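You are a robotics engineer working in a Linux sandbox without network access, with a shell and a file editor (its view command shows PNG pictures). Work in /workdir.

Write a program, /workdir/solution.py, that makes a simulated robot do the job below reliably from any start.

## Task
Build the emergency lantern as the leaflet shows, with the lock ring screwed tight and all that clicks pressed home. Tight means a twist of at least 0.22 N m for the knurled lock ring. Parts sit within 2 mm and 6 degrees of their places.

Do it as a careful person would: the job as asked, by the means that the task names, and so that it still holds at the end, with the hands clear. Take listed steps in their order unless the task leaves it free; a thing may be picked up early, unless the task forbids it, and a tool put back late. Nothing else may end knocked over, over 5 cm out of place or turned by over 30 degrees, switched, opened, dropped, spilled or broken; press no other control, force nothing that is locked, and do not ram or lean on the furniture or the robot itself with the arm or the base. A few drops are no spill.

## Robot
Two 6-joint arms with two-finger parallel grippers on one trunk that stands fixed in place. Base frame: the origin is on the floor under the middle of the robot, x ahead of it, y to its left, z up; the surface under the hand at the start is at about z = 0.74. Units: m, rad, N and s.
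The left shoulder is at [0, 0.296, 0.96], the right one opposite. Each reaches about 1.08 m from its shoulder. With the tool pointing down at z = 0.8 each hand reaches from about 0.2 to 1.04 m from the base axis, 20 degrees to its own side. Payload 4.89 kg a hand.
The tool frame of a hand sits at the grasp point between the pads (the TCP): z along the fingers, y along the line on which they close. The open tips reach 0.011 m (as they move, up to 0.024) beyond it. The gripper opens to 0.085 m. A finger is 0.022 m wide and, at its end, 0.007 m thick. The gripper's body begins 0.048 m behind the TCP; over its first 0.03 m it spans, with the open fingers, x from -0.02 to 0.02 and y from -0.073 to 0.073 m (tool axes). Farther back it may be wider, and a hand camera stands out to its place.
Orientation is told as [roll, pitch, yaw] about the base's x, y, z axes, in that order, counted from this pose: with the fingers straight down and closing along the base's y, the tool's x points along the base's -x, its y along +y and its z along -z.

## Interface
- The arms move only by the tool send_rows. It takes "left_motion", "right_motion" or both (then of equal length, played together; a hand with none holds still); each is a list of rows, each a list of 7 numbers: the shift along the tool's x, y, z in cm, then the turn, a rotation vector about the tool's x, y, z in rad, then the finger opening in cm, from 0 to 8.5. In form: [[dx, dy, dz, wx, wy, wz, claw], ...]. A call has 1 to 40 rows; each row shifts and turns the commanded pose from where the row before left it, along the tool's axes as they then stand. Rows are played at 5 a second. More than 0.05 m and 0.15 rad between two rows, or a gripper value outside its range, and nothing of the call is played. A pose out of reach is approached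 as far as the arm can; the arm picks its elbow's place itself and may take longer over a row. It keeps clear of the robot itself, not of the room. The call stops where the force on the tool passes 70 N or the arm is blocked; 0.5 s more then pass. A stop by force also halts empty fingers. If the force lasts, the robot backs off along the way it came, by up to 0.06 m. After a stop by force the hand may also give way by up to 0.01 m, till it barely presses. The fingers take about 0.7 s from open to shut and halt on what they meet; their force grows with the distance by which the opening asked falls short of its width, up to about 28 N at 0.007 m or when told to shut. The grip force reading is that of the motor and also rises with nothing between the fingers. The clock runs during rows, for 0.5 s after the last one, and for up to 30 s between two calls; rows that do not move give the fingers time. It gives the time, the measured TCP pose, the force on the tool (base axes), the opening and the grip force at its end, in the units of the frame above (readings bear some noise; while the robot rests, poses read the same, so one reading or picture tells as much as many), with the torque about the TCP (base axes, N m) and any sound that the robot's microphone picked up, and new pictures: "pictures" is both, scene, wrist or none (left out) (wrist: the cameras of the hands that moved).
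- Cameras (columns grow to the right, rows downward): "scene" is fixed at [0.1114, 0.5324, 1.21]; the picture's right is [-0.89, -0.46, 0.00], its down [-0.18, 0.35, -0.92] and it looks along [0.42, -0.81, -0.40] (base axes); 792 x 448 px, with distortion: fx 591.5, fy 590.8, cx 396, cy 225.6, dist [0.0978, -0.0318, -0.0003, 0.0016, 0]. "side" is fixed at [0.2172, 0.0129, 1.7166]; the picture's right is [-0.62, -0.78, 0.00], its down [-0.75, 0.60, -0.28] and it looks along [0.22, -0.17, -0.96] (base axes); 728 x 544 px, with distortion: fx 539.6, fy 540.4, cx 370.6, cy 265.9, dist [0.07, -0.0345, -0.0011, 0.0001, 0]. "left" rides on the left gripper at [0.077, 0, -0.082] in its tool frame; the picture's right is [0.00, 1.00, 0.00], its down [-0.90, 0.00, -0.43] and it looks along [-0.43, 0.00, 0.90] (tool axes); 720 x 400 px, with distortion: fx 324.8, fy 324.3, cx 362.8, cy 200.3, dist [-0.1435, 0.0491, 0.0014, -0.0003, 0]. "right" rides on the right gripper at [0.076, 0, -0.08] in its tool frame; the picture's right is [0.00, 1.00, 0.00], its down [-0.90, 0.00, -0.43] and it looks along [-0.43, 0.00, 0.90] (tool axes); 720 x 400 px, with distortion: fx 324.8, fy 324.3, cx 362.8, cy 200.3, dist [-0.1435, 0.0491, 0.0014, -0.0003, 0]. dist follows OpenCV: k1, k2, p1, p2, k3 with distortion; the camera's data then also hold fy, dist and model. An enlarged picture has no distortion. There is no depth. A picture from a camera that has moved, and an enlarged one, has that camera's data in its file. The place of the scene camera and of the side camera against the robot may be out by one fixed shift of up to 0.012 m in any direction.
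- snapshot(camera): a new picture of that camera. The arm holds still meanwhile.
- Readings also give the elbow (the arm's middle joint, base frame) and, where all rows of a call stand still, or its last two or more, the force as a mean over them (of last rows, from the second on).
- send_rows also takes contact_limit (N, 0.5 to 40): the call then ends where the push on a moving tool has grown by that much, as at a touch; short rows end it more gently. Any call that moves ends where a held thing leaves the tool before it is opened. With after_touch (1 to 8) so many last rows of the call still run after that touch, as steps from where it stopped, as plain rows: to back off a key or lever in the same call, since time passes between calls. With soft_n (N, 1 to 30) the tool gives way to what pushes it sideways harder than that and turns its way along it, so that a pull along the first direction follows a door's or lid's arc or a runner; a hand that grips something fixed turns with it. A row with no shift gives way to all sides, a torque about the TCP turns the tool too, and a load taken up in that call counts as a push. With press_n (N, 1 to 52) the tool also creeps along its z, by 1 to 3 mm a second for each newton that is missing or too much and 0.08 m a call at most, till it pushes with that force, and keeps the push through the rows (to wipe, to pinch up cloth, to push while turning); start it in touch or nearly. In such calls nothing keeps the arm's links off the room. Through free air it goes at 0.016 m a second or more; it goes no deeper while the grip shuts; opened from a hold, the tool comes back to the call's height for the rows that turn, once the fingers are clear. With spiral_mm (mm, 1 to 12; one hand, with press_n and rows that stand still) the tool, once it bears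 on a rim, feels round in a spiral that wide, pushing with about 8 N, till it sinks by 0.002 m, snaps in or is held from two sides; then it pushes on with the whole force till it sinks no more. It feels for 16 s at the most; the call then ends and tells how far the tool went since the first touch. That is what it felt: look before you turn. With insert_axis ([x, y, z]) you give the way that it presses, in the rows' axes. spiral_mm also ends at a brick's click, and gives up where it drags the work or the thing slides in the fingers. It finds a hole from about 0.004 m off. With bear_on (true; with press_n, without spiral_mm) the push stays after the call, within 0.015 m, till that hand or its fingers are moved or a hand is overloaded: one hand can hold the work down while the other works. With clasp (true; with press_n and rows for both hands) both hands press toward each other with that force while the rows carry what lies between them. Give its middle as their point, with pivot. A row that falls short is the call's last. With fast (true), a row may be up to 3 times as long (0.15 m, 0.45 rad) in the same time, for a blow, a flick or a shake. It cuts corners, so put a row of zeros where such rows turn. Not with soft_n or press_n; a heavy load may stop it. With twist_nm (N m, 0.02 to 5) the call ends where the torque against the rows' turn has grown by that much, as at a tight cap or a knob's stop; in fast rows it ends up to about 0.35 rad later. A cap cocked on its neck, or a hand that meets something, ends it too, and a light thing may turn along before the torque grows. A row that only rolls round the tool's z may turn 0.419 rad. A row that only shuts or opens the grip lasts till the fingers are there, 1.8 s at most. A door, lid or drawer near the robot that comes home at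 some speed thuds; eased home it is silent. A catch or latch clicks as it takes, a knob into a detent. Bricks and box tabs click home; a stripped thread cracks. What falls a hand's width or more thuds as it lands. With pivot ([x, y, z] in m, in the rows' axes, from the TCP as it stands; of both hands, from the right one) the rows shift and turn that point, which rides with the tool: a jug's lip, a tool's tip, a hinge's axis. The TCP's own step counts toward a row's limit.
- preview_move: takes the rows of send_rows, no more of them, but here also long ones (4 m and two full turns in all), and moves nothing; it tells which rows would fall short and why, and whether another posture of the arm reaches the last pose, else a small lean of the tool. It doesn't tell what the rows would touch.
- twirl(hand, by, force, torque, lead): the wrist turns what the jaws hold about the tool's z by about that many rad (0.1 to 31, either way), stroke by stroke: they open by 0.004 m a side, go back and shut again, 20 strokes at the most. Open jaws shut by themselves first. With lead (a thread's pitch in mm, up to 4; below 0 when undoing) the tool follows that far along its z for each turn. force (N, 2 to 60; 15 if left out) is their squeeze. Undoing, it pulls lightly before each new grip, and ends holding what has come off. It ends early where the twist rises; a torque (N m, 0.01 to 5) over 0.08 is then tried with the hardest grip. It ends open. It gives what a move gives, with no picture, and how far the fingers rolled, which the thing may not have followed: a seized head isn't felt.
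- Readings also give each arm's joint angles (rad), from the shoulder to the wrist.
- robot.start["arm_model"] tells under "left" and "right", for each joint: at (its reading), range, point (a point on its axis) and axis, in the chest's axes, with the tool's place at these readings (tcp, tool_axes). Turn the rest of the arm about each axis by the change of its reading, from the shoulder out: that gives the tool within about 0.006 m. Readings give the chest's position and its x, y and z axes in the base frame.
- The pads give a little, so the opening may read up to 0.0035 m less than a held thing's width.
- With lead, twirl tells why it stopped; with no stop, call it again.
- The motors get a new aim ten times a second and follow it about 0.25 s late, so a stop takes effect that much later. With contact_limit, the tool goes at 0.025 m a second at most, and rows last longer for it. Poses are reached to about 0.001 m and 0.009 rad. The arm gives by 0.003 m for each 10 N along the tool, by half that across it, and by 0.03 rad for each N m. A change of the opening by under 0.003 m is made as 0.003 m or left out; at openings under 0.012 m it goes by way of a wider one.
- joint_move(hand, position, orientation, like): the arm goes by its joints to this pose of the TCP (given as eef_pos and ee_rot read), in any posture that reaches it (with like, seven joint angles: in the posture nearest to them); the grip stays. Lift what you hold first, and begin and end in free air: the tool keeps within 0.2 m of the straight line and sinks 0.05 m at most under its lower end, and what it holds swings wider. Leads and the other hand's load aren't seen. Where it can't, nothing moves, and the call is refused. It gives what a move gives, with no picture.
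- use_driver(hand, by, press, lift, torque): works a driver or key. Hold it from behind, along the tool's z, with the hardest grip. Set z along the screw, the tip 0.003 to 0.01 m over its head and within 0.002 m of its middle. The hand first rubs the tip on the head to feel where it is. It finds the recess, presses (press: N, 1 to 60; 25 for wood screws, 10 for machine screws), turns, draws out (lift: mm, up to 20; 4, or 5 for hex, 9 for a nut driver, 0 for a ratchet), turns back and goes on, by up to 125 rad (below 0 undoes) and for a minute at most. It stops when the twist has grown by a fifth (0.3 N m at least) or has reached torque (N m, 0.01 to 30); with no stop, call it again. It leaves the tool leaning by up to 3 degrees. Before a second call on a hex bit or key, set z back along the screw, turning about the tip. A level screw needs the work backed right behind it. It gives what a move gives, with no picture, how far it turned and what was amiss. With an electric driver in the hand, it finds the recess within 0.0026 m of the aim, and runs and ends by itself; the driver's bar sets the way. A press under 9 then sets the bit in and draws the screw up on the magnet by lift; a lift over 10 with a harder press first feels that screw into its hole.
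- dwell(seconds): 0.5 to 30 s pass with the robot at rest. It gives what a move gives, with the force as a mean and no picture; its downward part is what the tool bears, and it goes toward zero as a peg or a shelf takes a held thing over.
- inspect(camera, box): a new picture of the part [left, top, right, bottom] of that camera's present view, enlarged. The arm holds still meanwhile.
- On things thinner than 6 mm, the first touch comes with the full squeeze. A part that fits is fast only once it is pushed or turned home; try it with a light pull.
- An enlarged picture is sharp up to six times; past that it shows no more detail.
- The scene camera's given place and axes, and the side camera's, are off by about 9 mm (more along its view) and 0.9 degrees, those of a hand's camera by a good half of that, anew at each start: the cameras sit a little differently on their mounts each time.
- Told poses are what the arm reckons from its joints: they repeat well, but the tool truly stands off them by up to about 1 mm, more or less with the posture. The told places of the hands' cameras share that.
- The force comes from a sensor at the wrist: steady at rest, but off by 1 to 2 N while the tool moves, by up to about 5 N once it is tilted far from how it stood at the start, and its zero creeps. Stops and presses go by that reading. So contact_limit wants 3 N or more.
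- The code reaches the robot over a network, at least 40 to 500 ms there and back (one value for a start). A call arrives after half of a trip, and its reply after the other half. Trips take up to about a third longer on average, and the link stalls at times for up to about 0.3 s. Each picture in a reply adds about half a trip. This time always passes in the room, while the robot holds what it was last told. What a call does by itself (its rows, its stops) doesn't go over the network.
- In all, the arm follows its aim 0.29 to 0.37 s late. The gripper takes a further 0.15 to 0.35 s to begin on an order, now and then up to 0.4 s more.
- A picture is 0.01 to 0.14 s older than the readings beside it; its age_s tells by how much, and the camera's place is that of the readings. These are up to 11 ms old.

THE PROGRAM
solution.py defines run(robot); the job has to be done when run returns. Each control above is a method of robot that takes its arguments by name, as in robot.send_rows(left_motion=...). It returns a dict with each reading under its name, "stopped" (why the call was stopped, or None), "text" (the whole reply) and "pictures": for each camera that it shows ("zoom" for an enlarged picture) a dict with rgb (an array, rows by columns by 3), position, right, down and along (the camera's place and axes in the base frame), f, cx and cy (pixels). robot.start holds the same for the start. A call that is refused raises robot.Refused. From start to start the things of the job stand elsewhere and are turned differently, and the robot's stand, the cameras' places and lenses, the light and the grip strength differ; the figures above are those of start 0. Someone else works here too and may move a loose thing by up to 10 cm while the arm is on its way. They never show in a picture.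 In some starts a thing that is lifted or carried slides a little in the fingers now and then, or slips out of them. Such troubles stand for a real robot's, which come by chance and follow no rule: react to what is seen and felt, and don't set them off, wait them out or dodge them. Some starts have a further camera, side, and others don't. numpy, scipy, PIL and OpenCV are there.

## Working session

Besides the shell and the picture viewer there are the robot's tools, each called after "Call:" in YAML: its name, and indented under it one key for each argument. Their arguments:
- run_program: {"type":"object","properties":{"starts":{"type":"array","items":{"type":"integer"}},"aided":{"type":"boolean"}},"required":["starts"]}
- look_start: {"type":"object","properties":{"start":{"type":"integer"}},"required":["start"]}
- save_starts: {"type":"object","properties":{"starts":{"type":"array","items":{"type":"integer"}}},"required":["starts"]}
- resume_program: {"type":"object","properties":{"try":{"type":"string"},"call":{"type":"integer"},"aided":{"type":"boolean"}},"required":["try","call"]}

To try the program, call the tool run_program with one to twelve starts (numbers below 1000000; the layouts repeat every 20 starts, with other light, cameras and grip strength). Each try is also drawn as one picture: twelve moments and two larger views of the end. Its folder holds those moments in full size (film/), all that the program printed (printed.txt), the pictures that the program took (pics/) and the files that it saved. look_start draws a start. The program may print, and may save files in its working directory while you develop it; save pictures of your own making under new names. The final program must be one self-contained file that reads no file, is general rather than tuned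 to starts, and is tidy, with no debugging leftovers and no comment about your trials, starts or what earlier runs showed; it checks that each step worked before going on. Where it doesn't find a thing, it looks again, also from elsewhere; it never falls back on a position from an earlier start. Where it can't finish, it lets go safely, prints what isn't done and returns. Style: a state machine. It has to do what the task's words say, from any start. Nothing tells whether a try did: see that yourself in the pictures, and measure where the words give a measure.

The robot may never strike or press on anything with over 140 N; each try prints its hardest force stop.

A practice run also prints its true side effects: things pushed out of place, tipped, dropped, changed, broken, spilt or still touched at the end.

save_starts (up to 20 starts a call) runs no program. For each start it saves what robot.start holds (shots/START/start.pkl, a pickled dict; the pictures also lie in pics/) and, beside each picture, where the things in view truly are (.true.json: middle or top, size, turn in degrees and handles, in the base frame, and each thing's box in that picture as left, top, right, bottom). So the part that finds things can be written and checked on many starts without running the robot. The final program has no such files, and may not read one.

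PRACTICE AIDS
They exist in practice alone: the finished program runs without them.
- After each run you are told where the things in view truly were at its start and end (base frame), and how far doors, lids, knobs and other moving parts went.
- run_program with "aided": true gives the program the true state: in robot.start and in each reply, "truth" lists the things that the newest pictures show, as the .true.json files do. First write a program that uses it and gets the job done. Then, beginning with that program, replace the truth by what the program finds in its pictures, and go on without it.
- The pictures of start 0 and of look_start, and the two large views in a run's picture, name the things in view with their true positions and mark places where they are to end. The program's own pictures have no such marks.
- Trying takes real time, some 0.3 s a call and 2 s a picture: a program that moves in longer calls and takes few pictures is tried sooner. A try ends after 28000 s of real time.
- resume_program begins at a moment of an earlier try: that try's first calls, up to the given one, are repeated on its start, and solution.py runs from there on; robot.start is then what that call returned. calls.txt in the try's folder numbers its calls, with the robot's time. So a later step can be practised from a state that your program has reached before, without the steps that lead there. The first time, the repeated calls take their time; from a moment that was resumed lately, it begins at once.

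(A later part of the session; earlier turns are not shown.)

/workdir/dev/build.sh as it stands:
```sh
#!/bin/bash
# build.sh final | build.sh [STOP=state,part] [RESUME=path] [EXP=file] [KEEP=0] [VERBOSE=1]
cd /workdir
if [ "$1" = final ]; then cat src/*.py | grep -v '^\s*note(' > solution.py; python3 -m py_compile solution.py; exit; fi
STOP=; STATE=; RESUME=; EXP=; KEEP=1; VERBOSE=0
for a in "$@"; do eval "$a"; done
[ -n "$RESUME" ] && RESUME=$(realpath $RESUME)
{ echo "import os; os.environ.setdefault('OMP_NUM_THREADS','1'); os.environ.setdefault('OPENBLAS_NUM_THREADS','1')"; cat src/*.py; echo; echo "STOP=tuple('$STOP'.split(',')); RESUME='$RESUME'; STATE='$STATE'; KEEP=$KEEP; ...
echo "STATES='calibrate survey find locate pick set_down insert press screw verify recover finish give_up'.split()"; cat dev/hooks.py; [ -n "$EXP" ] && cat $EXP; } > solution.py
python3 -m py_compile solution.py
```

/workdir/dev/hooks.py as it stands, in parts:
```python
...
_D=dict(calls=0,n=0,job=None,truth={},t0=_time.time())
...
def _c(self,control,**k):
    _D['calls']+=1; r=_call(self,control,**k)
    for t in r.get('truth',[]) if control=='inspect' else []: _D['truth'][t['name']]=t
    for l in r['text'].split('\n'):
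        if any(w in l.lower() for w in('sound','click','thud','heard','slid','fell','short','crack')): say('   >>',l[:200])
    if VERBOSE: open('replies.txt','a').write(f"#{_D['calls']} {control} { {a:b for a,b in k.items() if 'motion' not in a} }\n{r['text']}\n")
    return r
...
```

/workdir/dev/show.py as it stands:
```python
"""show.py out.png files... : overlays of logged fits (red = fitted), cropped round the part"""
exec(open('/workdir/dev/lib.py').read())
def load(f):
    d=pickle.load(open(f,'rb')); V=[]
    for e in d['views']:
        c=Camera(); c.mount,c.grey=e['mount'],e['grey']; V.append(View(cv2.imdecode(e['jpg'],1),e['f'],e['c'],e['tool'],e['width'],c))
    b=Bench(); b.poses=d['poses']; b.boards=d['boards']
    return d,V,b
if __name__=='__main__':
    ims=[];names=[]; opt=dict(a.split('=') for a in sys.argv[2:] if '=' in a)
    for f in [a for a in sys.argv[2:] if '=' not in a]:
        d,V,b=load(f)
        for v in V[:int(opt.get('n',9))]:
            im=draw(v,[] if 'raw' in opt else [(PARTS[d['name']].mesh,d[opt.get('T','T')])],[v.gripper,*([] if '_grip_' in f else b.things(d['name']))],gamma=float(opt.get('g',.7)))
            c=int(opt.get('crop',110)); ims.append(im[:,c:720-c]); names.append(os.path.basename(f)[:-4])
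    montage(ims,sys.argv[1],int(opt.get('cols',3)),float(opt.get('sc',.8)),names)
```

```bash
cd /workdir; cut -c1-190 runs/020_start1/log.txt | grep -v "^.\{6,7\}slid"
```

```text
[484] == screw ring clock 991 real 179 cpu 1 
[491] stroke off [0.4 0.8 -0.7] [0 -0.6 -80.0] F [-2 0 15] w 57.7  0.02
[498] stroke off [0 1.2 0.6] [-0.3 -0.6 -80.0] F [-2 3 15] w 57.7  0.01
[504] stroke off [0.5 0.8 -0.7] [0 -0.3 -79.9] F [-3 2 12] w 58.0  0.01
[510] stroke off [0 1.1 -1.0] [0.2 -0.3 -79.8] F [-3 2 15] w 57.2  0.02
[517] stroke off [0.6 0.9 0] [0 -0.3 -80.2] F [-2 -1 14] w 58.0  0.02
[524] stroke off [0.7 0.8 -0.3] [-0.1 -0.3 -80.0] F [-2 -1 15] w 56.7  0.0
[531] stroke off [-0.1 1.2 0.3] [0.1 -0.3 -79.9] F [-5 4 12] w 58.0  -0.01
[538] stroke off [0.7 0.8 -0.1] [-0.4 -0.2 -80.1] F [-3 3 12] w 57.2  0.02
[544] stroke off [0.2 1.2 -0.3] [0 -0.5 -79.8] F [-3 1 15] w 58.0  0.09
[550] stroke off [0.4 0 -0.4] [0.1 -0.3 -11.0] F [0 0 2] w 57.2 stopped in row 5 (right hand): the torque grew by the amount asked; the commanded pose is now the measured one -0.27
[552] == verify ring clock 1165 real 506 cpu 2 
[558] refit deck 0.59 moved [1.1 0.5 1.2 0 0 0.4] terr [0 0 4] tilt 0/0 yaw 1/0.0
[558] outline 0.68
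[558] seated ring 0.62 moved [0.1 0 -0.1 0.3 -0.2 -0.2] terr [0 0 1] tilt 0/0 yaw -60/-175.0
[558] outline 0.90
[558] free ring 0.61 moved [0.1 0 -0.1 0.4 -0.2 -1.2] terr [0 0 1] tilt 0/0 yaw -61/-175.0
[558] == locate fuse clock 1178 real 519 cpu 2 
[564] locate fuse 0.86  terr [0 -1 1] tilt 90/90 yaw 157/130.0
[564] == pick fuse clock 1195 real 535 cpu 8 right cost 8.6 w 29 gap 7/4 tilt 30/30 regrip grip [-23.1   0.    1.2]
[566] refit fuse 0.88 moved [-0.1 0.4 0 0 0 -0.1] terr [0 0 1] tilt 90/90 yaw 155/130.0
[566] outline 0.92
[568] reach off [-0.4 0 -0.3] [0.1 -0.3 0.1] F [2 0 1] w 43.2 
[569] closed off [-0.4 0 -0.3] [0.1 -0.3 0.1] F [1 0 1] w 29.1 
[572] grip fuse 0.28 moved [-0.3 0 -0.1 0 -0.1 0] terr [0 0 1] tilt 90/90 yaw 28/48.0
[572] == set_down fuse clock 1210 real 548 cpu 9 
[574] grip fuse 0.59 moved [0 0 0 0 0 0] terr [0 0 1] tilt 90/90 yaw 133/-48.0
[576] down off [0 0 0.5] [0.2 0.2 -0.1] F [2 0 0] w 29.1 TOUCH
[578] == locate fuse clock 1224 real 563 cpu 9 
[584] locate fuse 0.83  terr [0 -1 1] tilt 90/90 yaw -56/-131.0
[584] == pick fuse clock 1243 real 578 cpu 11 right cost 3.6 w 29 gap 7/4 tilt 60/30 fit grip [-19.5   0.   27.5]
[586] refit fuse 0.82 moved [0.5 0.9 0 0 0 0.2] terr [0 0 1] tilt 90/90 yaw -53/-131.0
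[586] outline 0.86
[590] reach off [0.6 -0.4 0.1] [0.3 -0.1 -0.3] F [-1 0 3] w 42.9 
[591] closed off [0.6 -0.4 0.1] [0.3 -0.1 -0.3] F [-1 0 3] w 29.1 
[594] grip fuse 0.77 moved [-0.1 0 0 0 0 0] terr [1 1 1] tilt 90/90 yaw 30/-135.0
[594] == insert fuse clock 1262 real 592 cpu 11 
[596] refit deck 0.35 moved [-0.1 -0.5 0 0 0 -0.5] terr [0 0 4] tilt 0/0 yaw 0/0.0
[596] outline 0.71
[597] grip fuse 0.79 moved [-0.1 0 0 0 0.1 0] terr [0 0 1] tilt 0/1 yaw 1/-180.0
[600] grip fuse 0.74 moved [-0.1 0 0 0 0.1 0] terr [0 0 1] tilt 1/1 yaw 0/180.0
[601] push off [0.1 -0.1 8.6] [0.1 -0.1 0.1] F [3 1 0] w 29.1 TOUCH 5
[602] push off [0.3 0.3 4.5] [0.1 -0.1 0.1] F [2 1 0] w 29.1 TOUCH 10
[604] == press fuse clock 1281 real 615 cpu 11 
[607] push off [0 -0.4 3.7] [-0.2 -0.1 -0.1] F [1 0 2] w 0.0 TOUCH 4
[608]    >> heard: snap
[608] push off [0.7 0 -0.9] [-0.2 -0.1 -0.1] F [0 0 3] w 0.0 TOUCH 24
[609] push off [0.4 0.1 -0.9] [-0.2 -0.5 -0.1] F [0 0 3] w 0.0 TOUCH 24
[610] == verify fuse clock 1295 real 631 cpu 12 
[616] refit deck 0.45 moved [0.5 0.1 -0.3 0.1 0 -0.1] terr [0 0 3] tilt 0/0 yaw -0/0.0
[616] outline 0.62
[616] seated fuse 0.82 moved [0.1 0.1 -0.4 -0.1 -0.3 0] terr [0 0 1] tilt 1/0 yaw -0/-180.0
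[616] outline 0.93
[616] free fuse 0.82 moved [0.3 0.1 -0.4 -0.2 -0.8 -0.1] terr [0 0 1] tilt 1/0 yaw -0/-180.0
[616] == locate knob clock 1305 real 639 cpu 12 
[623] locate knob 0.89  terr [0 0 0] tilt 180/0 yaw -163/179.0
[623] == pick knob clock 1329 real 658 cpu 17 right cost 0.2 w 18 gap 7/7 tilt 0/0 shift grip [ -0.   -0.1 -11.8]
[625] refit knob 0.79 moved [0.3 0.2 0 0 0 0] terr [1 0 0] tilt 180/0 yaw -163/179.0
[625] outline 0.87
[628] reach off [-0.1 -0.6 -0.5] [-0.2 0 -0.2] F [0 0 1] w 32.0 
[629] closed off [-0.1 -0.6 -0.4] [-0.2 0 -0.2] F [0 0 1] w 17.7 
[631] == set_down knob clock 1349 real 671 cpu 17 
[634] down off [0.1 -0.2 -0.7] [0.1 0 -0.2] F [0 0 1] w 17.7 TOUCH
[636] == find knob clock 1360 real 680 cpu 17 
[645] find knob 0.72  terr [0 0 1] tilt 1/0 yaw 177/179.0
[645] == locate knob clock 1370 real 690 cpu 19 
[651] locate knob 0.86  terr [1 0 0] tilt 180/0 yaw -177/179.0
[651] == pick knob clock 1386 real 704 cpu 23 right cost 0.2 w 18 gap 7/7 tilt 0/0 shift grip [ -0.1  -0.1 -11.8]
[653] refit knob 0.78 moved [0 -0.2 0 0 0 0.1] terr [1 0 0] tilt 180/0 yaw -177/179.0
[653] outline 0.88
[655] reach off [-0.1 0.1 -0.2] [-0.1 0.3 -0.2] F [0 0 1] w 32.5 
[656] closed off [-0.1 0.1 -0.1] [0 0.3 -0.2] F [0 0 1] w 17.7 
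[658] == set_down knob clock 1406 real 717 cpu 23 
[661] down off [0.1 0 -0.7] [0 0 0.3] F [0 0 1] w 17.7 TOUCH
[663] == find knob clock 1415 real 725 cpu 23 
[672] find knob 0.72  terr [0 0 1] tilt 1/0 yaw 176/179.0
[672] == locate knob clock 1425 real 736 cpu 24 
[678] locate knob 0.86  terr [0 0 0] tilt 180/0 yaw 176/179.0
[678] == pick knob clock 1441 real 751 cpu 30 right cost 0.2 w 18 gap 7/7 tilt 0/0 shift grip [ -0.1  -0.  -11.8]
[680] refit knob 0.78 moved [0 0.1 0 0 0 -0.1] terr [0 0 0] tilt 180/0 yaw 176/179.0
[680] outline 0.88
[682] reach off [0.1 -0.4 0.4] [-0.1 -0.1 0] F [0 0 1] w 32.5 
[683] closed off [0.1 -0.4 0.5] [-0.1 -0.1 0] F [0 0 1] w 17.7 
[685] == set_down knob clock 1462 real 765 cpu 31 
[688] down off [-0.1 0.3 -0.7] [-0.1 0 0] F [0 0 2] w 17.7 TOUCH
[690] == find knob clock 1471 real 772 cpu 31 
[699] find knob 0.72  terr [0 0 1] tilt 1/0 yaw -176/179.0
[699] == locate knob clock 1481 real 784 cpu 32 
[705] locate knob 0.85  terr [1 0 0] tilt 180/0 yaw -172/179.0
[705] == pick knob clock 1497 real 800 cpu 38 right cost 0.2 w 18 gap 7/7 tilt 0/0 shift grip [ -0.1  -0.1 -11.8]
[707] refit knob 0.77 moved [-0.2 0.1 0 0 0 0] terr [1 0 0] tilt 180/0 yaw -172/179.0
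[707] outline 0.87
[709] reach off [0.1 -0.2 0.5] [0 0 0.2] F [0 0 1] w 32.5 
[710] closed off [0 -0.2 0.5] [0 0 -0.3] F [0 0 1] w 17.7 
[712] == set_down knob clock 1519 real 813 cpu 38 
[716] down off [0.1 0.6 -0.6] [0 0 0.2] F [0 0 2] w 17.7 TOUCH
[718] == find knob clock 1529 real 823 cpu 39 
[727] find knob 0.74  terr [0 -1 1] tilt 1/0 yaw -173/180.0
[727] == locate knob clock 1539 real 834 cpu 40 
[733] locate knob 0.86  terr [0 0 0] tilt 180/0 yaw -174/180.0
[733] == pick knob clock 1555 real 851 cpu 46 right cost 0.2 w 18 gap 7/7 tilt 0/0 shift grip [ -0.   -0.  -11.8]
[735] refit knob 0.79 moved [-0.1 -0.3 0 0 0 0] terr [0 -1 0] tilt 180/0 yaw -174/180.0
[735] outline 0.88
[737] reach off [-0.6 0.3 0.2] [0 0 -0.1] F [1 0 2] w 32.5 
[738] closed off [-0.6 0.3 0.2] [0 0 -0.1] F [1 0 1] w 17.7 
[740] == set_down knob clock 1576 real 862 cpu 46 
[743] down off [0 0 -0.7] [0 0 -0.1] F [1 0 2] w 17.7 TOUCH
[745] == find knob clock 1586 real 869 cpu 47 
[754] find knob 0.73  terr [1 0 0] tilt 1/0 yaw -178/180.0
[754] == locate knob clock 1596 real 878 cpu 48 
[760] locate knob 0.85  terr [1 0 0] tilt 180/0 yaw -160/180.0
[760] == pick knob clock 1612 real 893 cpu 54 right cost 0.2 w 18 gap 7/7 tilt 0/0 shift grip [  0.   -0.  -11.8]
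[762] refit knob 0.78 moved [0 0.1 0 0 0 0] terr [1 0 0] tilt 180/0 yaw -160/180.0
[762] outline 0.88
[764] reach off [-0.3 0.5 0.3] [0.1 0.1 0.2] F [1 1 1] w 32.5 
[765] closed off [-0.2 0.5 0.4] [0.1 0.1 0.2] F [1 0 2] w 17.7 
[767] == set_down knob clock 1633 real 904 cpu 54 
[770] down off [-0.4 -0.1 -0.7] [0.1 -0.1 -0.3] F [1 0 2] w 17.7 TOUCH
[772] == find knob clock 1642 real 911 cpu 54 
[781] find knob 0.71  terr [0 0 1] tilt 1/0 yaw 178/180.0
[781] == locate knob clock 1652 real 920 cpu 55 
[787] locate knob 0.86  terr [0 0 1] tilt 180/0 yaw -161/180.0
[787] == pick knob clock 1668 real 935 cpu 61 right cost 0.2 w 18 gap 7/7 tilt 0/0 shift grip [  0.   -0.  -11.8]
[789] refit knob 0.76 moved [-0.2 -0.1 0 0 0 0.1] terr [0 0 1] tilt 180/0 yaw -161/180.0
[789] outline 0.88
[791] reach off [-0.7 0.1 0.6] [0 0.1 0.1] F [0 0 1] w 32.5 
[792] closed off [-0.7 -0.3 -0.4] [0 0.1 0.1] F [1 1 1] w 17.7 
[794] == set_down knob clock 1689 real 946 cpu 62 
[797] down off [0.2 0 -1.5] [0 0 0.1] F [0 0 1] w 17.7 TOUCH
[799] == find knob clock 1699 real 953 cpu 62 
[808] find knob 0.72  terr [1 0 0] tilt 1/0 yaw 173/180.0
[808] == locate knob clock 1708 real 963 cpu 63 
[814] locate knob 0.86  terr [0 0 0] tilt 180/0 yaw -175/180.0
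[814] == pick knob clock 1724 real 980 cpu 68 right cost 0.2 w 18 gap 7/7 tilt 0/0 shift grip [  0.   -0.  -11.8]
[816] refit knob 0.79 moved [0.2 0 0 0 0 0] terr [0 0 0] tilt 180/0 yaw -175/180.0
[816] outline 0.88
[818] reach off [-0.1 0.4 0.2] [0.1 0 -0.1] F [1 0 1] w 32.5 
[819] closed off [-0.1 0.4 0.3] [0.1 0 -0.1] F [1 0 1] w 17.7 
[821] == set_down knob clock 1745 real 992 cpu 69 
[824] down off [0.2 -0.2 -0.8] [0.1 0 -0.1] F [0 0 2] w 17.7 TOUCH
[826] == find knob clock 1754 real 1000 cpu 69 
[835] find knob 0.74  terr [0 0 0] tilt 1/0 yaw -178/180.0
[835] == locate knob clock 1764 real 1009 cpu 70 
[841] locate knob 0.87  terr [0 0 0] tilt 180/0 yaw 174/180.0
[841] == pick knob clock 1780 real 1025 cpu 76 right cost 0.3 w 18 gap 7/7 tilt 0/0 shift grip [ -0.   0. -13.]
[843] refit knob 0.79 moved [0.4 0.3 0 0 0 -0.1] terr [0 0 0] tilt 180/0 yaw 174/180.0
[843] outline 0.88
[845] reach off [-0.1 0 -0.1] [0 0 0.3] F [1 1 1] w 32.5 
[846] closed off [-0.1 0 0] [0 -0.1 -0.2] F [1 1 1] w 17.9 
[848] == set_down knob clock 1801 real 1037 cpu 76 
[851] down off [-0.1 0.4 -0.7] [0 0 0.3] F [1 1 2] w 17.9 TOUCH
[853] == find knob clock 1810 real 1044 cpu 76 
[862] find knob 0.72  terr [0 0 0] tilt 1/0 yaw 175/-180.0
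[862] == locate knob clock 1820 real 1053 cpu 78 
[868] locate knob 0.84  terr [0 0 0] tilt 180/0 yaw -158/-180.0
[868] == pick knob clock 1836 real 1068 cpu 83 right cost 0.2 w 18 gap 7/7 tilt 0/0 shift grip [  0.1  -0.1 -11.8]
[870] refit knob 0.76 moved [0.1 0.1 0 0 0 0] terr [0 0 0] tilt 180/0 yaw -158/-180.0
[870] outline 0.88
[872] reach off [0 -0.2 0.5] [0.3 -0.1 -0.3] F [0 0 1] w 32.5 
[873] closed off [0 -0.2 0.6] [0.3 -0.1 -0.3] F [1 1 1] w 17.7 
[875] == set_down knob clock 1856 real 1080 cpu 83 
[878] down off [-0.2 0.1 -0.8] [-0.4 0.1 0.2] F [1 0 2] w 17.7 TOUCH
[880] == find knob clock 1865 real 1087 cpu 83 
[889] find knob 0.71  terr [0 0 1] tilt 1/0 yaw 177/-179.0
[889] == locate knob clock 1875 real 1096 cpu 84 
[895] locate knob 0.86  terr [1 0 0] tilt 180/0 yaw -163/-179.0
[895] == pick knob clock 1891 real 1110 cpu 90 right cost 0.2 w 18 gap 7/7 tilt 0/0 shift grip [ -0.1  -0.1 -11.8]
[897] refit knob 0.77 moved [0.1 0 0 0 0 0.1] terr [1 0 0] tilt 180/0 yaw -163/-179.0
[897] outline 0.88
[899] reach off [-0.7 -0.3 -0.2] [0 0 0.1] F [0 0 1] w 32.5 
[900] closed off [-0.6 -0.2 -0.1] [0 0 0.1] F [1 0 1] w 17.7 
[902] == set_down knob clock 1912 real 1122 cpu 90 
[906] down off [0.2 0 -0.6] [0 0 0.1] F [1 0 2] w 17.7 TOUCH
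[908] == find knob clock 1923 real 1129 cpu 90 
[917] find knob 0.74  terr [1 0 0] tilt 1/0 yaw 178/-179.0
[917] == locate knob clock 1932 real 1137 cpu 92 
[923] locate knob 0.86  terr [1 0 1] tilt 180/0 yaw -170/-179.0
[923] == pick knob clock 1948 real 1152 cpu 97 right cost 0.2 w 18 gap 7/7 tilt 0/0 shift grip [ -0.   -0.1 -11.8]
[925] refit knob 0.77 moved [0.4 0.1 0 0 0 0] terr [1 0 1] tilt 180/0 yaw -170/-179.0
[925] outline 0.88
[929] reach off [-0.2 -0.1 -0.2] [0 0.2 0] F [1 0 1] w 32.5 
[930] closed off [-0.2 -0.2 -0.1] [0.3 -0.2 0] F [1 1 1] w 17.7 
[932] == set_down knob clock 1972 real 1166 cpu 98 
[935] down off [0.2 0.1 -0.3] [0 0 0] F [0 1 1] w 17.7 TOUCH
[937] == find knob clock 1981 real 1173 cpu 98 
[946] find knob 0.73  terr [1 0 0] tilt 2/0 yaw -178/-179.0
[946] == locate knob clock 1991 real 1182 cpu 99 
[952] locate knob 0.86  terr [1 0 0] tilt 180/0 yaw 176/-179.0
[952] == pick knob clock 2007 real 1197 cpu 106 right cost 0.2 w 18 gap 7/7 tilt 0/0 shift grip [ -0.    0.  -11.8]
[954] refit knob 0.79 moved [0.1 0 0 0 0 0] terr [1 0 0] tilt 180/0 yaw 176/-179.0
[954] outline 0.88
[956] reach off [0.1 0.1 0.2] [0.1 -0.2 0] F [1 1 1] w 32.5 
[957] closed off [0.2 0.2 0.3] [-0.2 0.2 0] F [0 1 1] w 17.7 
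[959] == set_down knob clock 2029 real 1210 cpu 106 
[962] down off [-0.2 0.4 -0.6] [0.1 -0.1 0] F [1 0 2] w 17.7 TOUCH
[964] == find knob clock 2038 real 1217 cpu 106 
[973] find knob 0.73  terr [1 -1 0] tilt 1/0 yaw 177/-179.0
[973] == locate knob clock 2048 real 1228 cpu 107 
[979] locate knob 0.86  terr [1 -1 1] tilt 180/0 yaw 179/-179.0
[979] == pick knob clock 2064 real 1241 cpu 112 right cost 0.2 w 18 gap 7/7 tilt 0/0 shift grip [  0.    0.  -11.8]
[981] refit knob 0.79 moved [0 0 0 0 0 -0.1] terr [1 -1 1] tilt 180/0 yaw 179/-179.0
[981] outline 0.88
[983] reach off [-0.4 0.3 -0.1] [0.3 0 0.1] F [1 0 1] w 32.5 
[984] closed off [-0.4 0.3 -0.1] [0.3 0 0.1] F [1 1 1] w 17.7 
[986] == set_down knob clock 2085 real 1253 cpu 113 
[989] down off [0.1 0.1 -0.4] [-0.1 -0.1 0.1] F [0 0 1] w 17.7 TOUCH
[991] == find knob clock 2094 real 1260 cpu 113 
[1000] find knob 0.72  terr [0 0 1] tilt 1/0 yaw 177/-179.0
[1000] == locate knob clock 2104 real 1270 cpu 114 
[1006] locate knob 0.86  terr [0 0 0] tilt 180/0 yaw 175/-179.0
[1006] == pick knob clock 2120 real 1285 cpu 119 right cost 0.2 w 18 gap 7/7 tilt 0/0 shift grip [ -0.   -0.  -11.8]
[1008] refit knob 0.76 moved [0.4 0 0 0 0 -0.1] terr [0 0 0] tilt 180/0 yaw 175/-179.0
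[1008] outline 0.88
[1010] reach off [-0.3 0 -0.2] [-0.1 0 0.2] F [0 1 1] w 32.5 
[1011] closed off [-0.2 -0.1 -0.1] [-0.1 0 -0.2] F [1 0 1] w 17.7 
[1013] == set_down knob clock 2141 real 1296 cpu 120 
[1016] down off [-0.2 0.2 -0.7] [-0.1 0 0.2] F [0 0 2] w 17.7 TOUCH
[1018] == find knob clock 2150 real 1304 cpu 120 
[1027] find knob 0.73  terr [1 0 0] tilt 1/0 yaw 178/-179.0
[1027] == locate knob clock 2160 real 1313 cpu 121 
[1033] locate knob 0.86  terr [1 0 0] tilt 180/0 yaw -175/-179.0
[1033] == pick knob clock 2176 real 1327 cpu 126 right cost 0.2 w 18 gap 7/7 tilt 0/0 shift grip [ -0.1  -0.  -11.8]
[1035] refit knob 0.78 moved [0.1 0.2 0 0 0 0.1] terr [1 1 0] tilt 180/0 yaw -175/-179.0
[1035] outline 0.88
[1037] reach off [0 -0.1 0] [0.1 0.1 0.2] F [0 0 1] w 32.5 
[1038] closed off [-0.1 -0.1 0] [0.1 0.1 -0.3] F [0 0 1] w 17.7 
[1040] == set_down knob clock 2196 real 1337 cpu 126 
[1043] down off [-0.1 0.2 -0.9] [-0.2 -0.1 0.1] F [0 0 2] w 17.7 TOUCH
[1045] == find knob clock 2205 real 1343 cpu 126 
[1054] find knob 0.72  terr [0 0 0] tilt 1/0 yaw 177/-178.0
[1054] == locate knob clock 2215 real 1351 cpu 127 
[1060] locate knob 0.86  terr [0 0 1] tilt 180/0 yaw -148/-178.0
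[1060] == pick knob clock 2231 real 1365 cpu 132 right cost 0.2 w 18 gap 7/7 tilt 0/0 shift grip [ -0.   -0.  -11.8]
[1062] refit knob 0.79 moved [0.1 -0.1 0 0 0 0.1] terr [0 0 1] tilt 180/0 yaw -148/-178.0
[1062] outline 0.88
[1064] reach off [-0.1 0.4 -0.5] [-0.1 -0.2 0.2] F [0 0 1] w 32.5 
[1065] closed off [0 0.3 -0.4] [0.3 0.1 -0.3] F [0 0 1] w 17.7 
< truncated lines 238-4559 >
...4] reach off [0 -0.4 0.7] [0.1 0.1 0] F [-1 -1 1] w 32.5 
[12525] closed off [0 -0.4 0.7] [0.1 0.1 0] F [-2 -0 1] w 17.7 
[12527] == set_down knob clock 27914 real 26776 cpu 3491 
[12530] down off [-0.3 -0.2 -0.2] [0 0 0] F [-1 -1 1] w 17.7 TOUCH
[12532] == find knob clock 27923 real 26786 cpu 3491 
[12542] find knob 0.64  terr [1 0 0] tilt 0/0 yaw -170/-175.0
[12542] == locate knob clock 27938 real 26801 cpu 3492 
[12548] locate knob 0.84  terr [1 0 0] tilt 180/0 yaw -165/-175.0
[12548] == pick knob clock 27954 real 26822 cpu 3498 left cost 0.2 w 18 gap 7/7 tilt 0/0 shift grip [ -0.    0.  -11.8]
[12551] refit knob 0.77 moved [-0.1 0.7 0 0 0 0.1] terr [1 1 0] tilt 180/0 yaw -165/-175.0
[12551] outline 0.88
[12553] reach off [0 0.2 0.5] [0 -0.1 0] F [-2 -1 1] w 32.5 
[12554] closed off [0 0.2 0.5] [0 -0.1 0] F [-2 -1 1] w 17.7 
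[12556] == set_down knob clock 27980 real 26841 cpu 3499 
[12559] down off [-0.1 0.1 -0.4] [0 0 0] F [-1 0 2] w 17.7 TOUCH
[12561] == find knob clock 27989 real 26850 cpu 3499 
[12571] find knob 0.64  terr [0 0 0] tilt 1/0 yaw -174/-175.0
[12571] == locate knob clock 28004 real 26865 cpu 3500 
[12577] locate knob 0.85  terr [0 -1 0] tilt 180/0 yaw -176/-175.0
[12577] == pick knob clock 28020 real 26883 cpu 3506 left cost 0.2 w 18 gap 7/7 tilt 0/0 shift grip [ -0.1  -0.1 -11.8]
[12580] refit knob 0.76 moved [-0.1 0.6 0 0 0 0] terr [0 0 0] tilt 180/0 yaw -176/-175.0
[12580] outline 0.88
[12582] reach off [0.2 -0.3 -0.4] [-0.2 -0.1 0.1] F [-2 -0 1] w 32.5 
[12583] closed off [0.2 -0.3 -0.4] [-0.2 -0.1 0.1] F [-1 0 1] w 17.7 
[12585] == set_down knob clock 28045 real 26904 cpu 3506 
[12588] down off [0.1 -0.1 -0.2] [-0.1 0.1 0.1] F [-2 -1 2] w 17.7 TOUCH
[12590] == find knob clock 28054 real 26912 cpu 3506 
[12600] find knob 0.66  terr [1 -1 0] tilt 1/0 yaw -169/-174.0
[12600] == locate knob clock 28070 real 26927 cpu 3508 
[12606] locate knob 0.84  terr [1 -1 0] tilt 180/0 yaw -151/-174.0
[12606] == pick knob clock 28086 real 26946 cpu 3514 left cost 0.2 w 18 gap 7/7 tilt 0/0 shift grip [ -0.   -0.1 -11.8]
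[12609] refit knob 0.77 moved [-0.1 0.9 0 0 0 -0.1] terr [1 0 0] tilt 180/0 yaw -151/-174.0
[12609] outline 0.88
[12611] reach off [-0.8 0 0] [0.2 0 0.1] F [-1 -1 1] w 32.5 
[12612] closed off [-0.8 0 0] [0.2 0 0.1] F [-1 -1 1] w 17.7 
[12614] == set_down knob clock 28112 real 26966 cpu 3514 
[12617] down off [-0.2 0.3 0] [0.1 -0.1 0.1] F [-2 -1 1] w 17.7 TOUCH
[12619] == find knob clock 28121 real 26976 cpu 3514 
[12629] find knob 0.64  terr [0 0 1] tilt 1/0 yaw -171/-175.0
[12629] == locate knob clock 28136 real 26989 cpu 3516 
[12635] locate knob 0.85  terr [0 0 0] tilt 180/0 yaw -161/-175.0
[12635] == pick knob clock 28152 real 27007 cpu 3521 left cost 0.2 w 18 gap 7/7 tilt 0/0 shift grip [ -0.   -0.1 -11.8]
[12638] refit knob 0.76 moved [0.1 0.8 0 0 0 0.1] terr [1 0 0] tilt 180/0 yaw -161/-175.0
[12638] outline 0.88
[12640] reach off [0.6 0.2 -0.7] [-0.2 0 0.1] F [-2 -1 1] w 32.5 
[12641] closed off [0.6 0.2 -0.7] [-0.2 0 0.1] F [-2 -1 1] w 17.7 
[12643] == set_down knob clock 28178 real 27026 cpu 3522 
[12646] down off [0.2 -0.4 -0.1] [-0.1 0.1 0.1] F [-2 -1 2] w 17.7 TOUCH
[12648] == find knob clock 28187 real 27033 cpu 3522 
[12658] find knob 0.64  terr [0 0 1] tilt 1/0 yaw -172/-175.0
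[12658] == locate knob clock 28202 real 27047 cpu 3523 
[12664] locate knob 0.82  terr [0 0 0] tilt 180/0 yaw -171/-175.0
[12664] == pick knob clock 28218 real 27064 cpu 3528 left cost 0.2 w 18 gap 7/7 tilt 0/0 shift grip [  0.   -0.  -11.8]
[12667] refit knob 0.76 moved [0.1 0.7 0 0 0 0] terr [0 1 0] tilt 180/0 yaw -171/-175.0
[12667] outline 0.88
[12671] reach off [0.1 -0.9 0.2] [0.2 -0.1 0.2] F [-2 -1 1] w 32.5 
[12672] closed off [0.1 -0.8 0.2] [0.2 -0.1 0.2] F [-1 -1 1] w 17.7 
[12674] == set_down knob clock 28246 real 27087 cpu 3529 
[12679] down off [0.2 -0.1 0.3] [-0.1 -0.3 -0.3] F [-1 -1 1] w 17.7 TOUCH
[12681] == find knob clock 28257 real 27101 cpu 3529 
[12691] find knob 0.65  terr [0 -1 0] tilt 1/0 yaw -163/-175.0
[12691] == locate knob clock 28273 real 27116 cpu 3530 
[12697] locate knob 0.84  terr [0 -1 1] tilt 180/0 yaw -148/-175.0
[12697] == pick knob clock 28289 real 27135 cpu 3535 left cost 0.2 w 18 gap 7/7 tilt 0/0 shift grip [ -0.   -0.1 -11.8]
[12700] refit knob 0.77 moved [-0.1 0.8 0 0 0 0.1] terr [0 0 1] tilt 180/0 yaw -148/-175.0
[12700] outline 0.88
[12702] reach off [-0.1 0.2 -0.7] [0 0.2 0] F [-2 -1 1] w 32.5 
[12703] closed off [-0.1 0.1 -0.7] [0.2 -0.1 0] F [-2 -1 1] w 17.7 
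[12705] == set_down knob clock 28314 real 27152 cpu 3536 
[12708] down off [-0.1 0.2 0.3] [-0.1 0.1 0] F [-1 -1 1] w 17.7 TOUCH
[12710] == find knob clock 28323 real 27161 cpu 3536 
[12720] find knob 0.65  terr [0 0 1] tilt 1/0 yaw -163/-175.0
[12720] == locate knob clock 28338 real 27174 cpu 3537 
[12726] locate knob 0.85  terr [0 -1 0] tilt 180/0 yaw -162/-175.0
[12726] == pick knob clock 28354 real 27191 cpu 3543 left cost 0.2 w 18 gap 7/7 tilt 0/0 shift grip [ -0.   -0.1 -11.8]
[12729] refit knob 0.76 moved [-0.3 0.7 0 0 0 0.1] terr [0 0 0] tilt 180/0 yaw -162/-175.0
[12729] outline 0.88
[12731] reach off [0.2 -0.2 -0.7] [0.1 -0.2 0] F [-1 -0 1] w 32.5 
[12732] closed off [0.3 -0.1 -0.7] [-0.2 0.1 0] F [-2 -1 1] w 17.7 
[12734] == set_down knob clock 28379 real 27210 cpu 3543 
[12737] down off [0.3 0 0] [0.2 -0.1 0] F [-2 -0 2] w 17.7 TOUCH
[12739] == find knob clock 28388 real 27220 cpu 3543 
[12749] find knob 0.64  terr [0 -1 0] tilt 1/0 yaw -168/-175.0
[12749] == locate knob clock 28403 real 27235 cpu 3545 
[12755] locate knob 0.85  terr [0 -1 1] tilt 180/0 yaw -159/-175.0
[12755] == pick knob clock 28419 real 27254 cpu 3550 left cost 0.2 w 18 gap 7/7 tilt 0/0 shift grip [ -0.1  -0.1 -11.8]
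[12758] refit knob 0.75 moved [0.1 0.9 0 0 0 0] terr [0 0 1] tilt 180/0 yaw -159/-175.0
[12758] outline 0.88
[12760] reach off [0.1 0.1 -0.4] [-0.3 0.1 0.1] F [-1 -1 1] w 32.5 
[12761] closed off [0 0 -0.4] [0.1 -0.2 0.1] F [-2 -1 1] w 17.7 
[12763] == set_down knob clock 28444 real 27278 cpu 3550 
[12766] down off [0.1 0 0] [0.1 -0.1 0.1] F [-2 0 2] w 17.7 TOUCH
[12768] == find knob clock 28453 real 27290 cpu 3550 
[12778] find knob 0.64  terr [0 0 0] tilt 1/0 yaw -151/-174.0
[12778] == locate knob clock 28469 real 27310 cpu 3552 
[12784] locate knob 0.84  terr [0 0 0] tilt 180/0 yaw -140/-174.0
[12784] == pick knob clock 28485 real 27332 cpu 3557 left cost 0.2 w 18 gap 7/7 tilt 0/0 shift grip [  0.1   0.  -11.8]
[12787] refit knob 0.76 moved [0.1 0.9 0 0 0 -0.1] terr [0 1 0] tilt 180/0 yaw -140/-174.0
[12787] outline 0.87
[12789] reach off [0.3 0.2 0] [-0.2 0.1 0.1] F [-2 -1 1] w 32.5 
[12790] closed off [0.3 0.3 0] [-0.2 0.1 0.1] F [-1 -1 1] w 17.7 
[12792] == set_down knob clock 28509 real 27357 cpu 3557 
[12795] down off [0 -0.3 0.1] [0.2 -0.2 0.1] F [-2 -0 1] w 17.7 TOUCH
[12797] == find knob clock 28518 real 27368 cpu 3557 
[12807] find knob 0.66  terr [0 0 0] tilt 1/0 yaw -166/-175.0
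[12807] == locate knob clock 28533 real 27387 cpu 3559 
[12813] locate knob 0.83  terr [0 0 0] tilt 180/0 yaw -153/-175.0
[12813] == pick knob clock 28549 real 27404 cpu 3564 left cost 0.2 w 18 gap 7/7 tilt 0/0 shift grip [  0.1   0.  -11.8]
[12816] refit knob 0.76 moved [0.2 0.9 0 0 0 -0.1] terr [0 1 0] tilt 180/0 yaw -153/-175.0
[12816] outline 0.87
[12819] reach off [-0.1 -0.3 0.4] [-0.2 0 -0.1] F [-1 -1 1] w 32.5 
[12820] closed off [-0.1 -0.3 0.4] [-0.2 0 -0.1] F [-2 -1 1] w 17.7 
[12822] == set_down knob clock 28575 real 27420 cpu 3564 
[12825] down off [0.5 0 -0.1] [-0.1 0.1 -0.1] F [-2 -1 2] w 17.7 TOUCH
[12827] == find knob clock 28584 real 27426 cpu 3564 
[12837] find knob 0.65  terr [0 0 0] tilt 1/0 yaw -176/-175.0
[12837] == locate knob clock 28599 real 27438 cpu 3566 
[12843] locate knob 0.85  terr [0 -1 1] tilt 180/0 yaw -172/-175.0
[12843] == pick knob clock 28616 real 27454 cpu 3571 left cost 0.2 w 18 gap 7/7 tilt 0/0 shift grip [  0.   -0.1 -11.8]
[12846] refit knob 0.76 moved [0.1 0.6 0 0 0 0] terr [0 0 1] tilt 180/0 yaw -172/-175.0
[12846] outline 0.87
[12850] reach off [-0.1 -0.3 -0.5] [0.1 0.1 0] F [-1 -1 1] w 32.5 
[12851] closed off [-0.1 -0.3 -0.4] [0.1 0.1 0] F [-1 -1 1] w 17.7 
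[12853] == set_down knob clock 28643 real 27470 cpu 3572 
[12856] down off [-0.3 0.6 -0.1] [0 0 0] F [-2 -1 1] w 17.7 TOUCH
[12858] == find knob clock 28652 real 27477 cpu 3572 
[12868] find knob 0.66  terr [1 0 0] tilt 1/0 yaw 179/-175.0
[12868] == locate knob clock 28668 real 27490 cpu 3573 
[12874] locate knob 0.83  terr [0 0 1] tilt 180/0 yaw -167/-175.0
[12874] == pick knob clock 28684 real 27506 cpu 3579 left cost 0.2 w 18 gap 7/7 tilt 0/0 shift grip [  0.   -0.1 -11.8]
[12877] refit knob 0.77 moved [-0.1 0.8 0 0 0 -0.1] terr [0 1 1] tilt 180/0 yaw -167/-175.0
[12877] outline 0.88
[12879] reach off [0.1 0.3 0] [0.2 -0.2 -0.1] F [-1 -1 1] w 32.5 
[12880] closed off [0.1 0.3 0] [0.2 -0.2 -0.1] F [-1 -1 1] w 17.7 
[12882] == set_down knob clock 28709 real 27521 cpu 3580 
[12886] down off [0.1 -0.2 0.1] [0 0.3 -0.1] F [-1 -0 1] w 17.7 TOUCH
[12888] == find knob clock 28720 real 27529 cpu 3580 
[12898] find knob 0.66  terr [0 0 0] tilt 1/0 yaw -160/-175.0
[12898] == locate knob clock 28735 real 27541 cpu 3581 
[12904] locate knob 0.84  terr [0 0 0] tilt 180/0 yaw -150/-175.0
[12904] == pick knob clock 28751 real 27557 cpu 3587 left cost 0.2 w 18 gap 7/7 tilt 0/0 shift grip [ -0.   -0.1 -11.8]
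[12907] refit knob 0.77 moved [-0.1 0.9 0 0 0 0.1] terr [0 1 0] tilt 180/0 yaw -150/-175.0
[12907] outline 0.88
[12909] reach off [0.1 0.2 -0.1] [-0.2 -0.1 0.1] F [-1 -0 1] w 32.5 
[12910] closed off [0.1 0.2 -0.1] [-0.2 -0.1 0.1] F [-2 -1 1] w 17.7 
[12912] == set_down knob clock 28776 real 27573 cpu 3587 
[12915] down off [0.3 -0.2 -0.3] [-0.1 0.1 0.1] F [-1 0 2] w 17.7 TOUCH
[12917] == find knob clock 28786 real 27581 cpu 3588 
[12927] find knob 0.65  terr [0 0 0] tilt 1/0 yaw -169/-175.0
[12927] == locate knob clock 28801 real 27595 cpu 3589 
[12933] locate knob 0.85  terr [0 0 0] tilt 180/0 yaw -176/-175.0
[12933] == pick knob clock 28817 real 27611 cpu 3593 left cost 0.2 w 18 gap 7/7 tilt 0/0 shift grip [ -0.   -0.1 -11.8]
[12936] refit knob 0.76 moved [0 0.8 0 0 0 0] terr [0 1 0] tilt 180/0 yaw -176/-175.0
[12936] outline 0.88
[12938] reach off [-0.1 0.5 0] [0.2 -0.1 -0.1] F [-2 -1 1] w 32.5 
[12939] closed off [-0.1 0.5 0] [-0.1 0.2 -0.1] F [-2 0 1] w 17.7 
[12941] == set_down knob clock 28841 real 27630 cpu 3594 
[12944] down off [-0.4 -0.2 0] [0.2 -0.1 -0.1] F [-2 -0 2] w 17.7 TOUCH
[12946] == find knob clock 28850 real 27638 cpu 3594 
[12956] find knob 0.65  terr [0 0 1] tilt 1/0 yaw 179/-175.0
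[12956] == locate knob clock 28866 real 27653 cpu 3595 
[12962] locate knob 0.84  terr [0 0 0] tilt 180/0 yaw -170/-175.0
[12962] == pick knob clock 28882 real 27669 cpu 3601 left cost 0.2 w 18 gap 7/7 tilt 0/0 shift grip [  0.   -0.1 -11.8]
[12965] refit knob 0.77 moved [0.3 0.9 0 0 0 0] terr [0 1 0] tilt 180/0 yaw -170/-175.0
[12965] outline 0.88
[12969] reach off [-0.1 -0.3 -0.3] [0.1 0.1 0.2] F [-1 -1 1] w 32.5 
[12970] closed off [-0.1 -0.3 -0.3] [0.1 0.1 -0.3] F [-1 -1 1] w 17.7 
[12972] == set_down knob clock 28909 real 27687 cpu 3601 
[12975] down off [-0.3 -0.3 -0.1] [-0.1 -0.1 0.2] F [-2 0 2] w 17.7 TOUCH
[12977] == find knob clock 28918 real 27694 cpu 3601 
[12987] find knob 0.65  terr [0 0 0] tilt 1/0 yaw -170/-174.0
[12987] == locate knob clock 28934 real 27707 cpu 3602 
[12993] locate knob 0.84  terr [0 0 0] tilt 180/0 yaw -162/-174.0
[12993] == pick knob clock 28950 real 27722 cpu 3607 left cost 0.2 w 18 gap 7/7 tilt 0/0 shift grip [ -0.   -0.1 -11.8]
[12996] refit knob 0.77 moved [0.1 0.7 0 0 0 0] terr [0 1 0] tilt 180/0 yaw -162/-174.0
[12996] outline 0.88
[13000] reach off [-0.1 -0.3 0.3] [0 0 0] F [-2 -1 1] w 32.5 
[13001] closed off [-0.1 -0.3 0.4] [0 0 0] F [-2 -1 1] w 17.7 
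[13003] == set_down knob clock 28977 real 27739 cpu 3608 
[13006] down off [-0.4 -0.1 -0.1] [0 0 0] F [-2 -1 1] w 17.7 TOUCH
[13008] == find knob clock 28986 real 27747 cpu 3608 
[13018] find knob 0.63  terr [1 0 0] tilt 2/0 yaw -178/-174.0
[13018] == locate knob clock 29001 real 27760 cpu 3609 
[13024] locate knob 0.84  terr [1 0 0] tilt 180/0 yaw -167/-174.0
[13024] == pick knob clock 29017 real 27775 cpu 3615 left cost 0.2 w 18 gap 7/7 tilt 0/0 shift grip [ -0.   -0.  -11.8]
[13027] refit knob 0.77 moved [0.1 1.0 0 0 0 -0.1] terr [1 1 0] tilt 180/0 yaw -167/-174.0
[13027] outline 0.87
[13030] reach off [-0.4 -0.5 -0.1] [-0.1 0.1 -0.2] F [-2 -1 1] w 32.5 
[13031] closed off [-0.4 -0.6 -0.1] [-0.1 0.1 0.3] F [-2 -1 1] w 17.7 
[13033] == set_down knob clock 29044 real 27791 cpu 3615 
[13036] down off [0 -0.4 0] [-0.1 0.1 -0.2] F [-1 -1 2] w 17.7 TOUCH
[13038] == find knob clock 29053 real 27798 cpu 3616 
[13048] find knob 0.65  terr [1 0 0] tilt 1/0 yaw 180/-174.0
[13048] == locate knob clock 29068 real 27812 cpu 3617 
[13054] locate knob 0.84  terr [1 0 1] tilt 180/0 yaw -156/-174.0
[13054] == pick knob clock 29084 real 27828 cpu 3623 left cost 0.2 w 18 gap 7/7 tilt 0/0 shift grip [  0.    0.  -11.8]
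[13057] refit knob 0.76 moved [0 0.7 0 0 0 0] terr [1 1 1] tilt 180/0 yaw -156/-174.0
[13057] outline 0.86
[13059] reach off [0 -0.1 0.4] [0.1 -0.1 -0.2] F [-2 -1 1] w 32.5 
[13060] closed off [-0.1 -0.1 0.4] [0.1 -0.1 -0.2] F [-2 0 1] w 17.7 
[13062] == set_down knob clock 29109 real 27846 cpu 3623 
[13065] down off [-0.7 0.4 0.2] [0 -0.3 0.3] F [-1 -1 1] w 17.7 TOUCH
[13067] == find knob clock 29119 real 27854 cpu 3624 
[13077] find knob 0.65  terr [0 0 1] tilt 1/0 yaw -179/-174.0
[13077] == locate knob clock 29134 real 27868 cpu 3625 
[13083] locate knob 0.83  terr [0 0 0] tilt 180/0 yaw -177/-174.0
[13083] == pick knob clock 29150 real 27884 cpu 3630 left cost 0.2 w 18 gap 7/7 tilt 0/0 shift grip [ -0.   -0.  -11.8]
[13086] refit knob 0.75 moved [0.2 0.7 0 0 0 0] terr [0 1 0] tilt 180/0 yaw -177/-174.0
[13086] outline 0.88
[13088] reach off [0 0.3 -0.9] [0 0.2 0] F [-1 0 1] w 32.5 
[13089] closed off [0 0.3 -0.9] [0 0.2 0] F [-2 -0 1] w 17.7 
[13091] == set_down knob clock 29175 real 27903 cpu 3630 
[13094] down off [-0.3 -0.3 -0.2] [-0.1 0.1 0] F [-1 -1 1] w 17.7 TOUCH
[13096] == find knob clock 29184 real 27913 cpu 3631 
[13106] find knob 0.65  terr [0 0 1] tilt 1/0 yaw -180/-174.0
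[13106] == locate knob clock 29199 real 27929 cpu 3632 
[13112] locate knob 0.84  terr [1 0 0] tilt 180/0 yaw -173/-174.0
[13112] == pick knob clock 29215 real 27947 cpu 3637 left cost 0.2 w 18 gap 7/7 tilt 0/0 shift grip [ -0.   -0.1 -11.8]
[13115] refit knob 0.76 moved [-0.2 0.8 0 0 0 0] terr [0 1 0] tilt 180/0 yaw -173/-174.0
[13115] outline 0.87
[13118] reach off [0.5 0 -0.3] [0.2 0 0] F [-2 0 1] w 32.5 
[13119] closed off [0.5 0 -0.2] [0.2 0 0] F [-2 -0 1] w 17.7 
[13121] == set_down knob clock 29242 real 27966 cpu 3638 
[13124] down off [0 -0.4 0.1] [0 0 0] F [-1 0 2] w 17.7 TOUCH
[13126] == find knob clock 29251 real 27975 cpu 3638 
[13136] find knob 0.65  terr [1 0 0] tilt 1/0 yaw -173/-174.0
[13136] == locate knob clock 29266 real 27990 cpu 3639 
```

```bash
cd /workdir
python3 - <<'EOF'
s=open('/workdir/dev/hooks.py').read()
s=s.replace("    _D['calls']+=1; r=_call","    if _D['calls']>1400 or _time.time()-_D['t0']>CAP: raise SystemExit('dev cap')\n    _D['calls']+=1; r=_call")
open('/workdir/dev/hooks.py','w').write(s)
s=open('/workdir/dev/build.sh').read()
s=s.replace("VERBOSE=0\n","VERBOSE=0; CAP=2700\n").replace('VERBOSE=$VERBOSE"','VERBOSE=$VERBOSE; CAP=$CAP"')
open('/workdir/dev/build.sh','w').write(s)
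EOF
du -sh runs/020_start1; cd runs/020_start1; ls | grep -E '^[sv][0-9]+_' | awk '{n=substr($0,2); sub(/_.*/,"",n); if (n+0>660) print}' | xargs rm -f; ls pics | wc -l; ls pics | sort -n | tail -n +200 | (cd pics; xargs rm -f); rm -f replies.txt; head -300 log.txt > l2; mv l2 log.txt; du -sh .; df -h /workdir | tail -1; cd ../..; python3 dev/show.py /tmp/a.png runs/020_start1/v0623_locate_knob.pkl runs/020_start1/v0616_seated_fuse.pkl raw=1 sc=0.8
```

```text
1.7G	runs/020_start1
8646
38M	.
/dev/vda        252G  2.6G   79G   4% /
```

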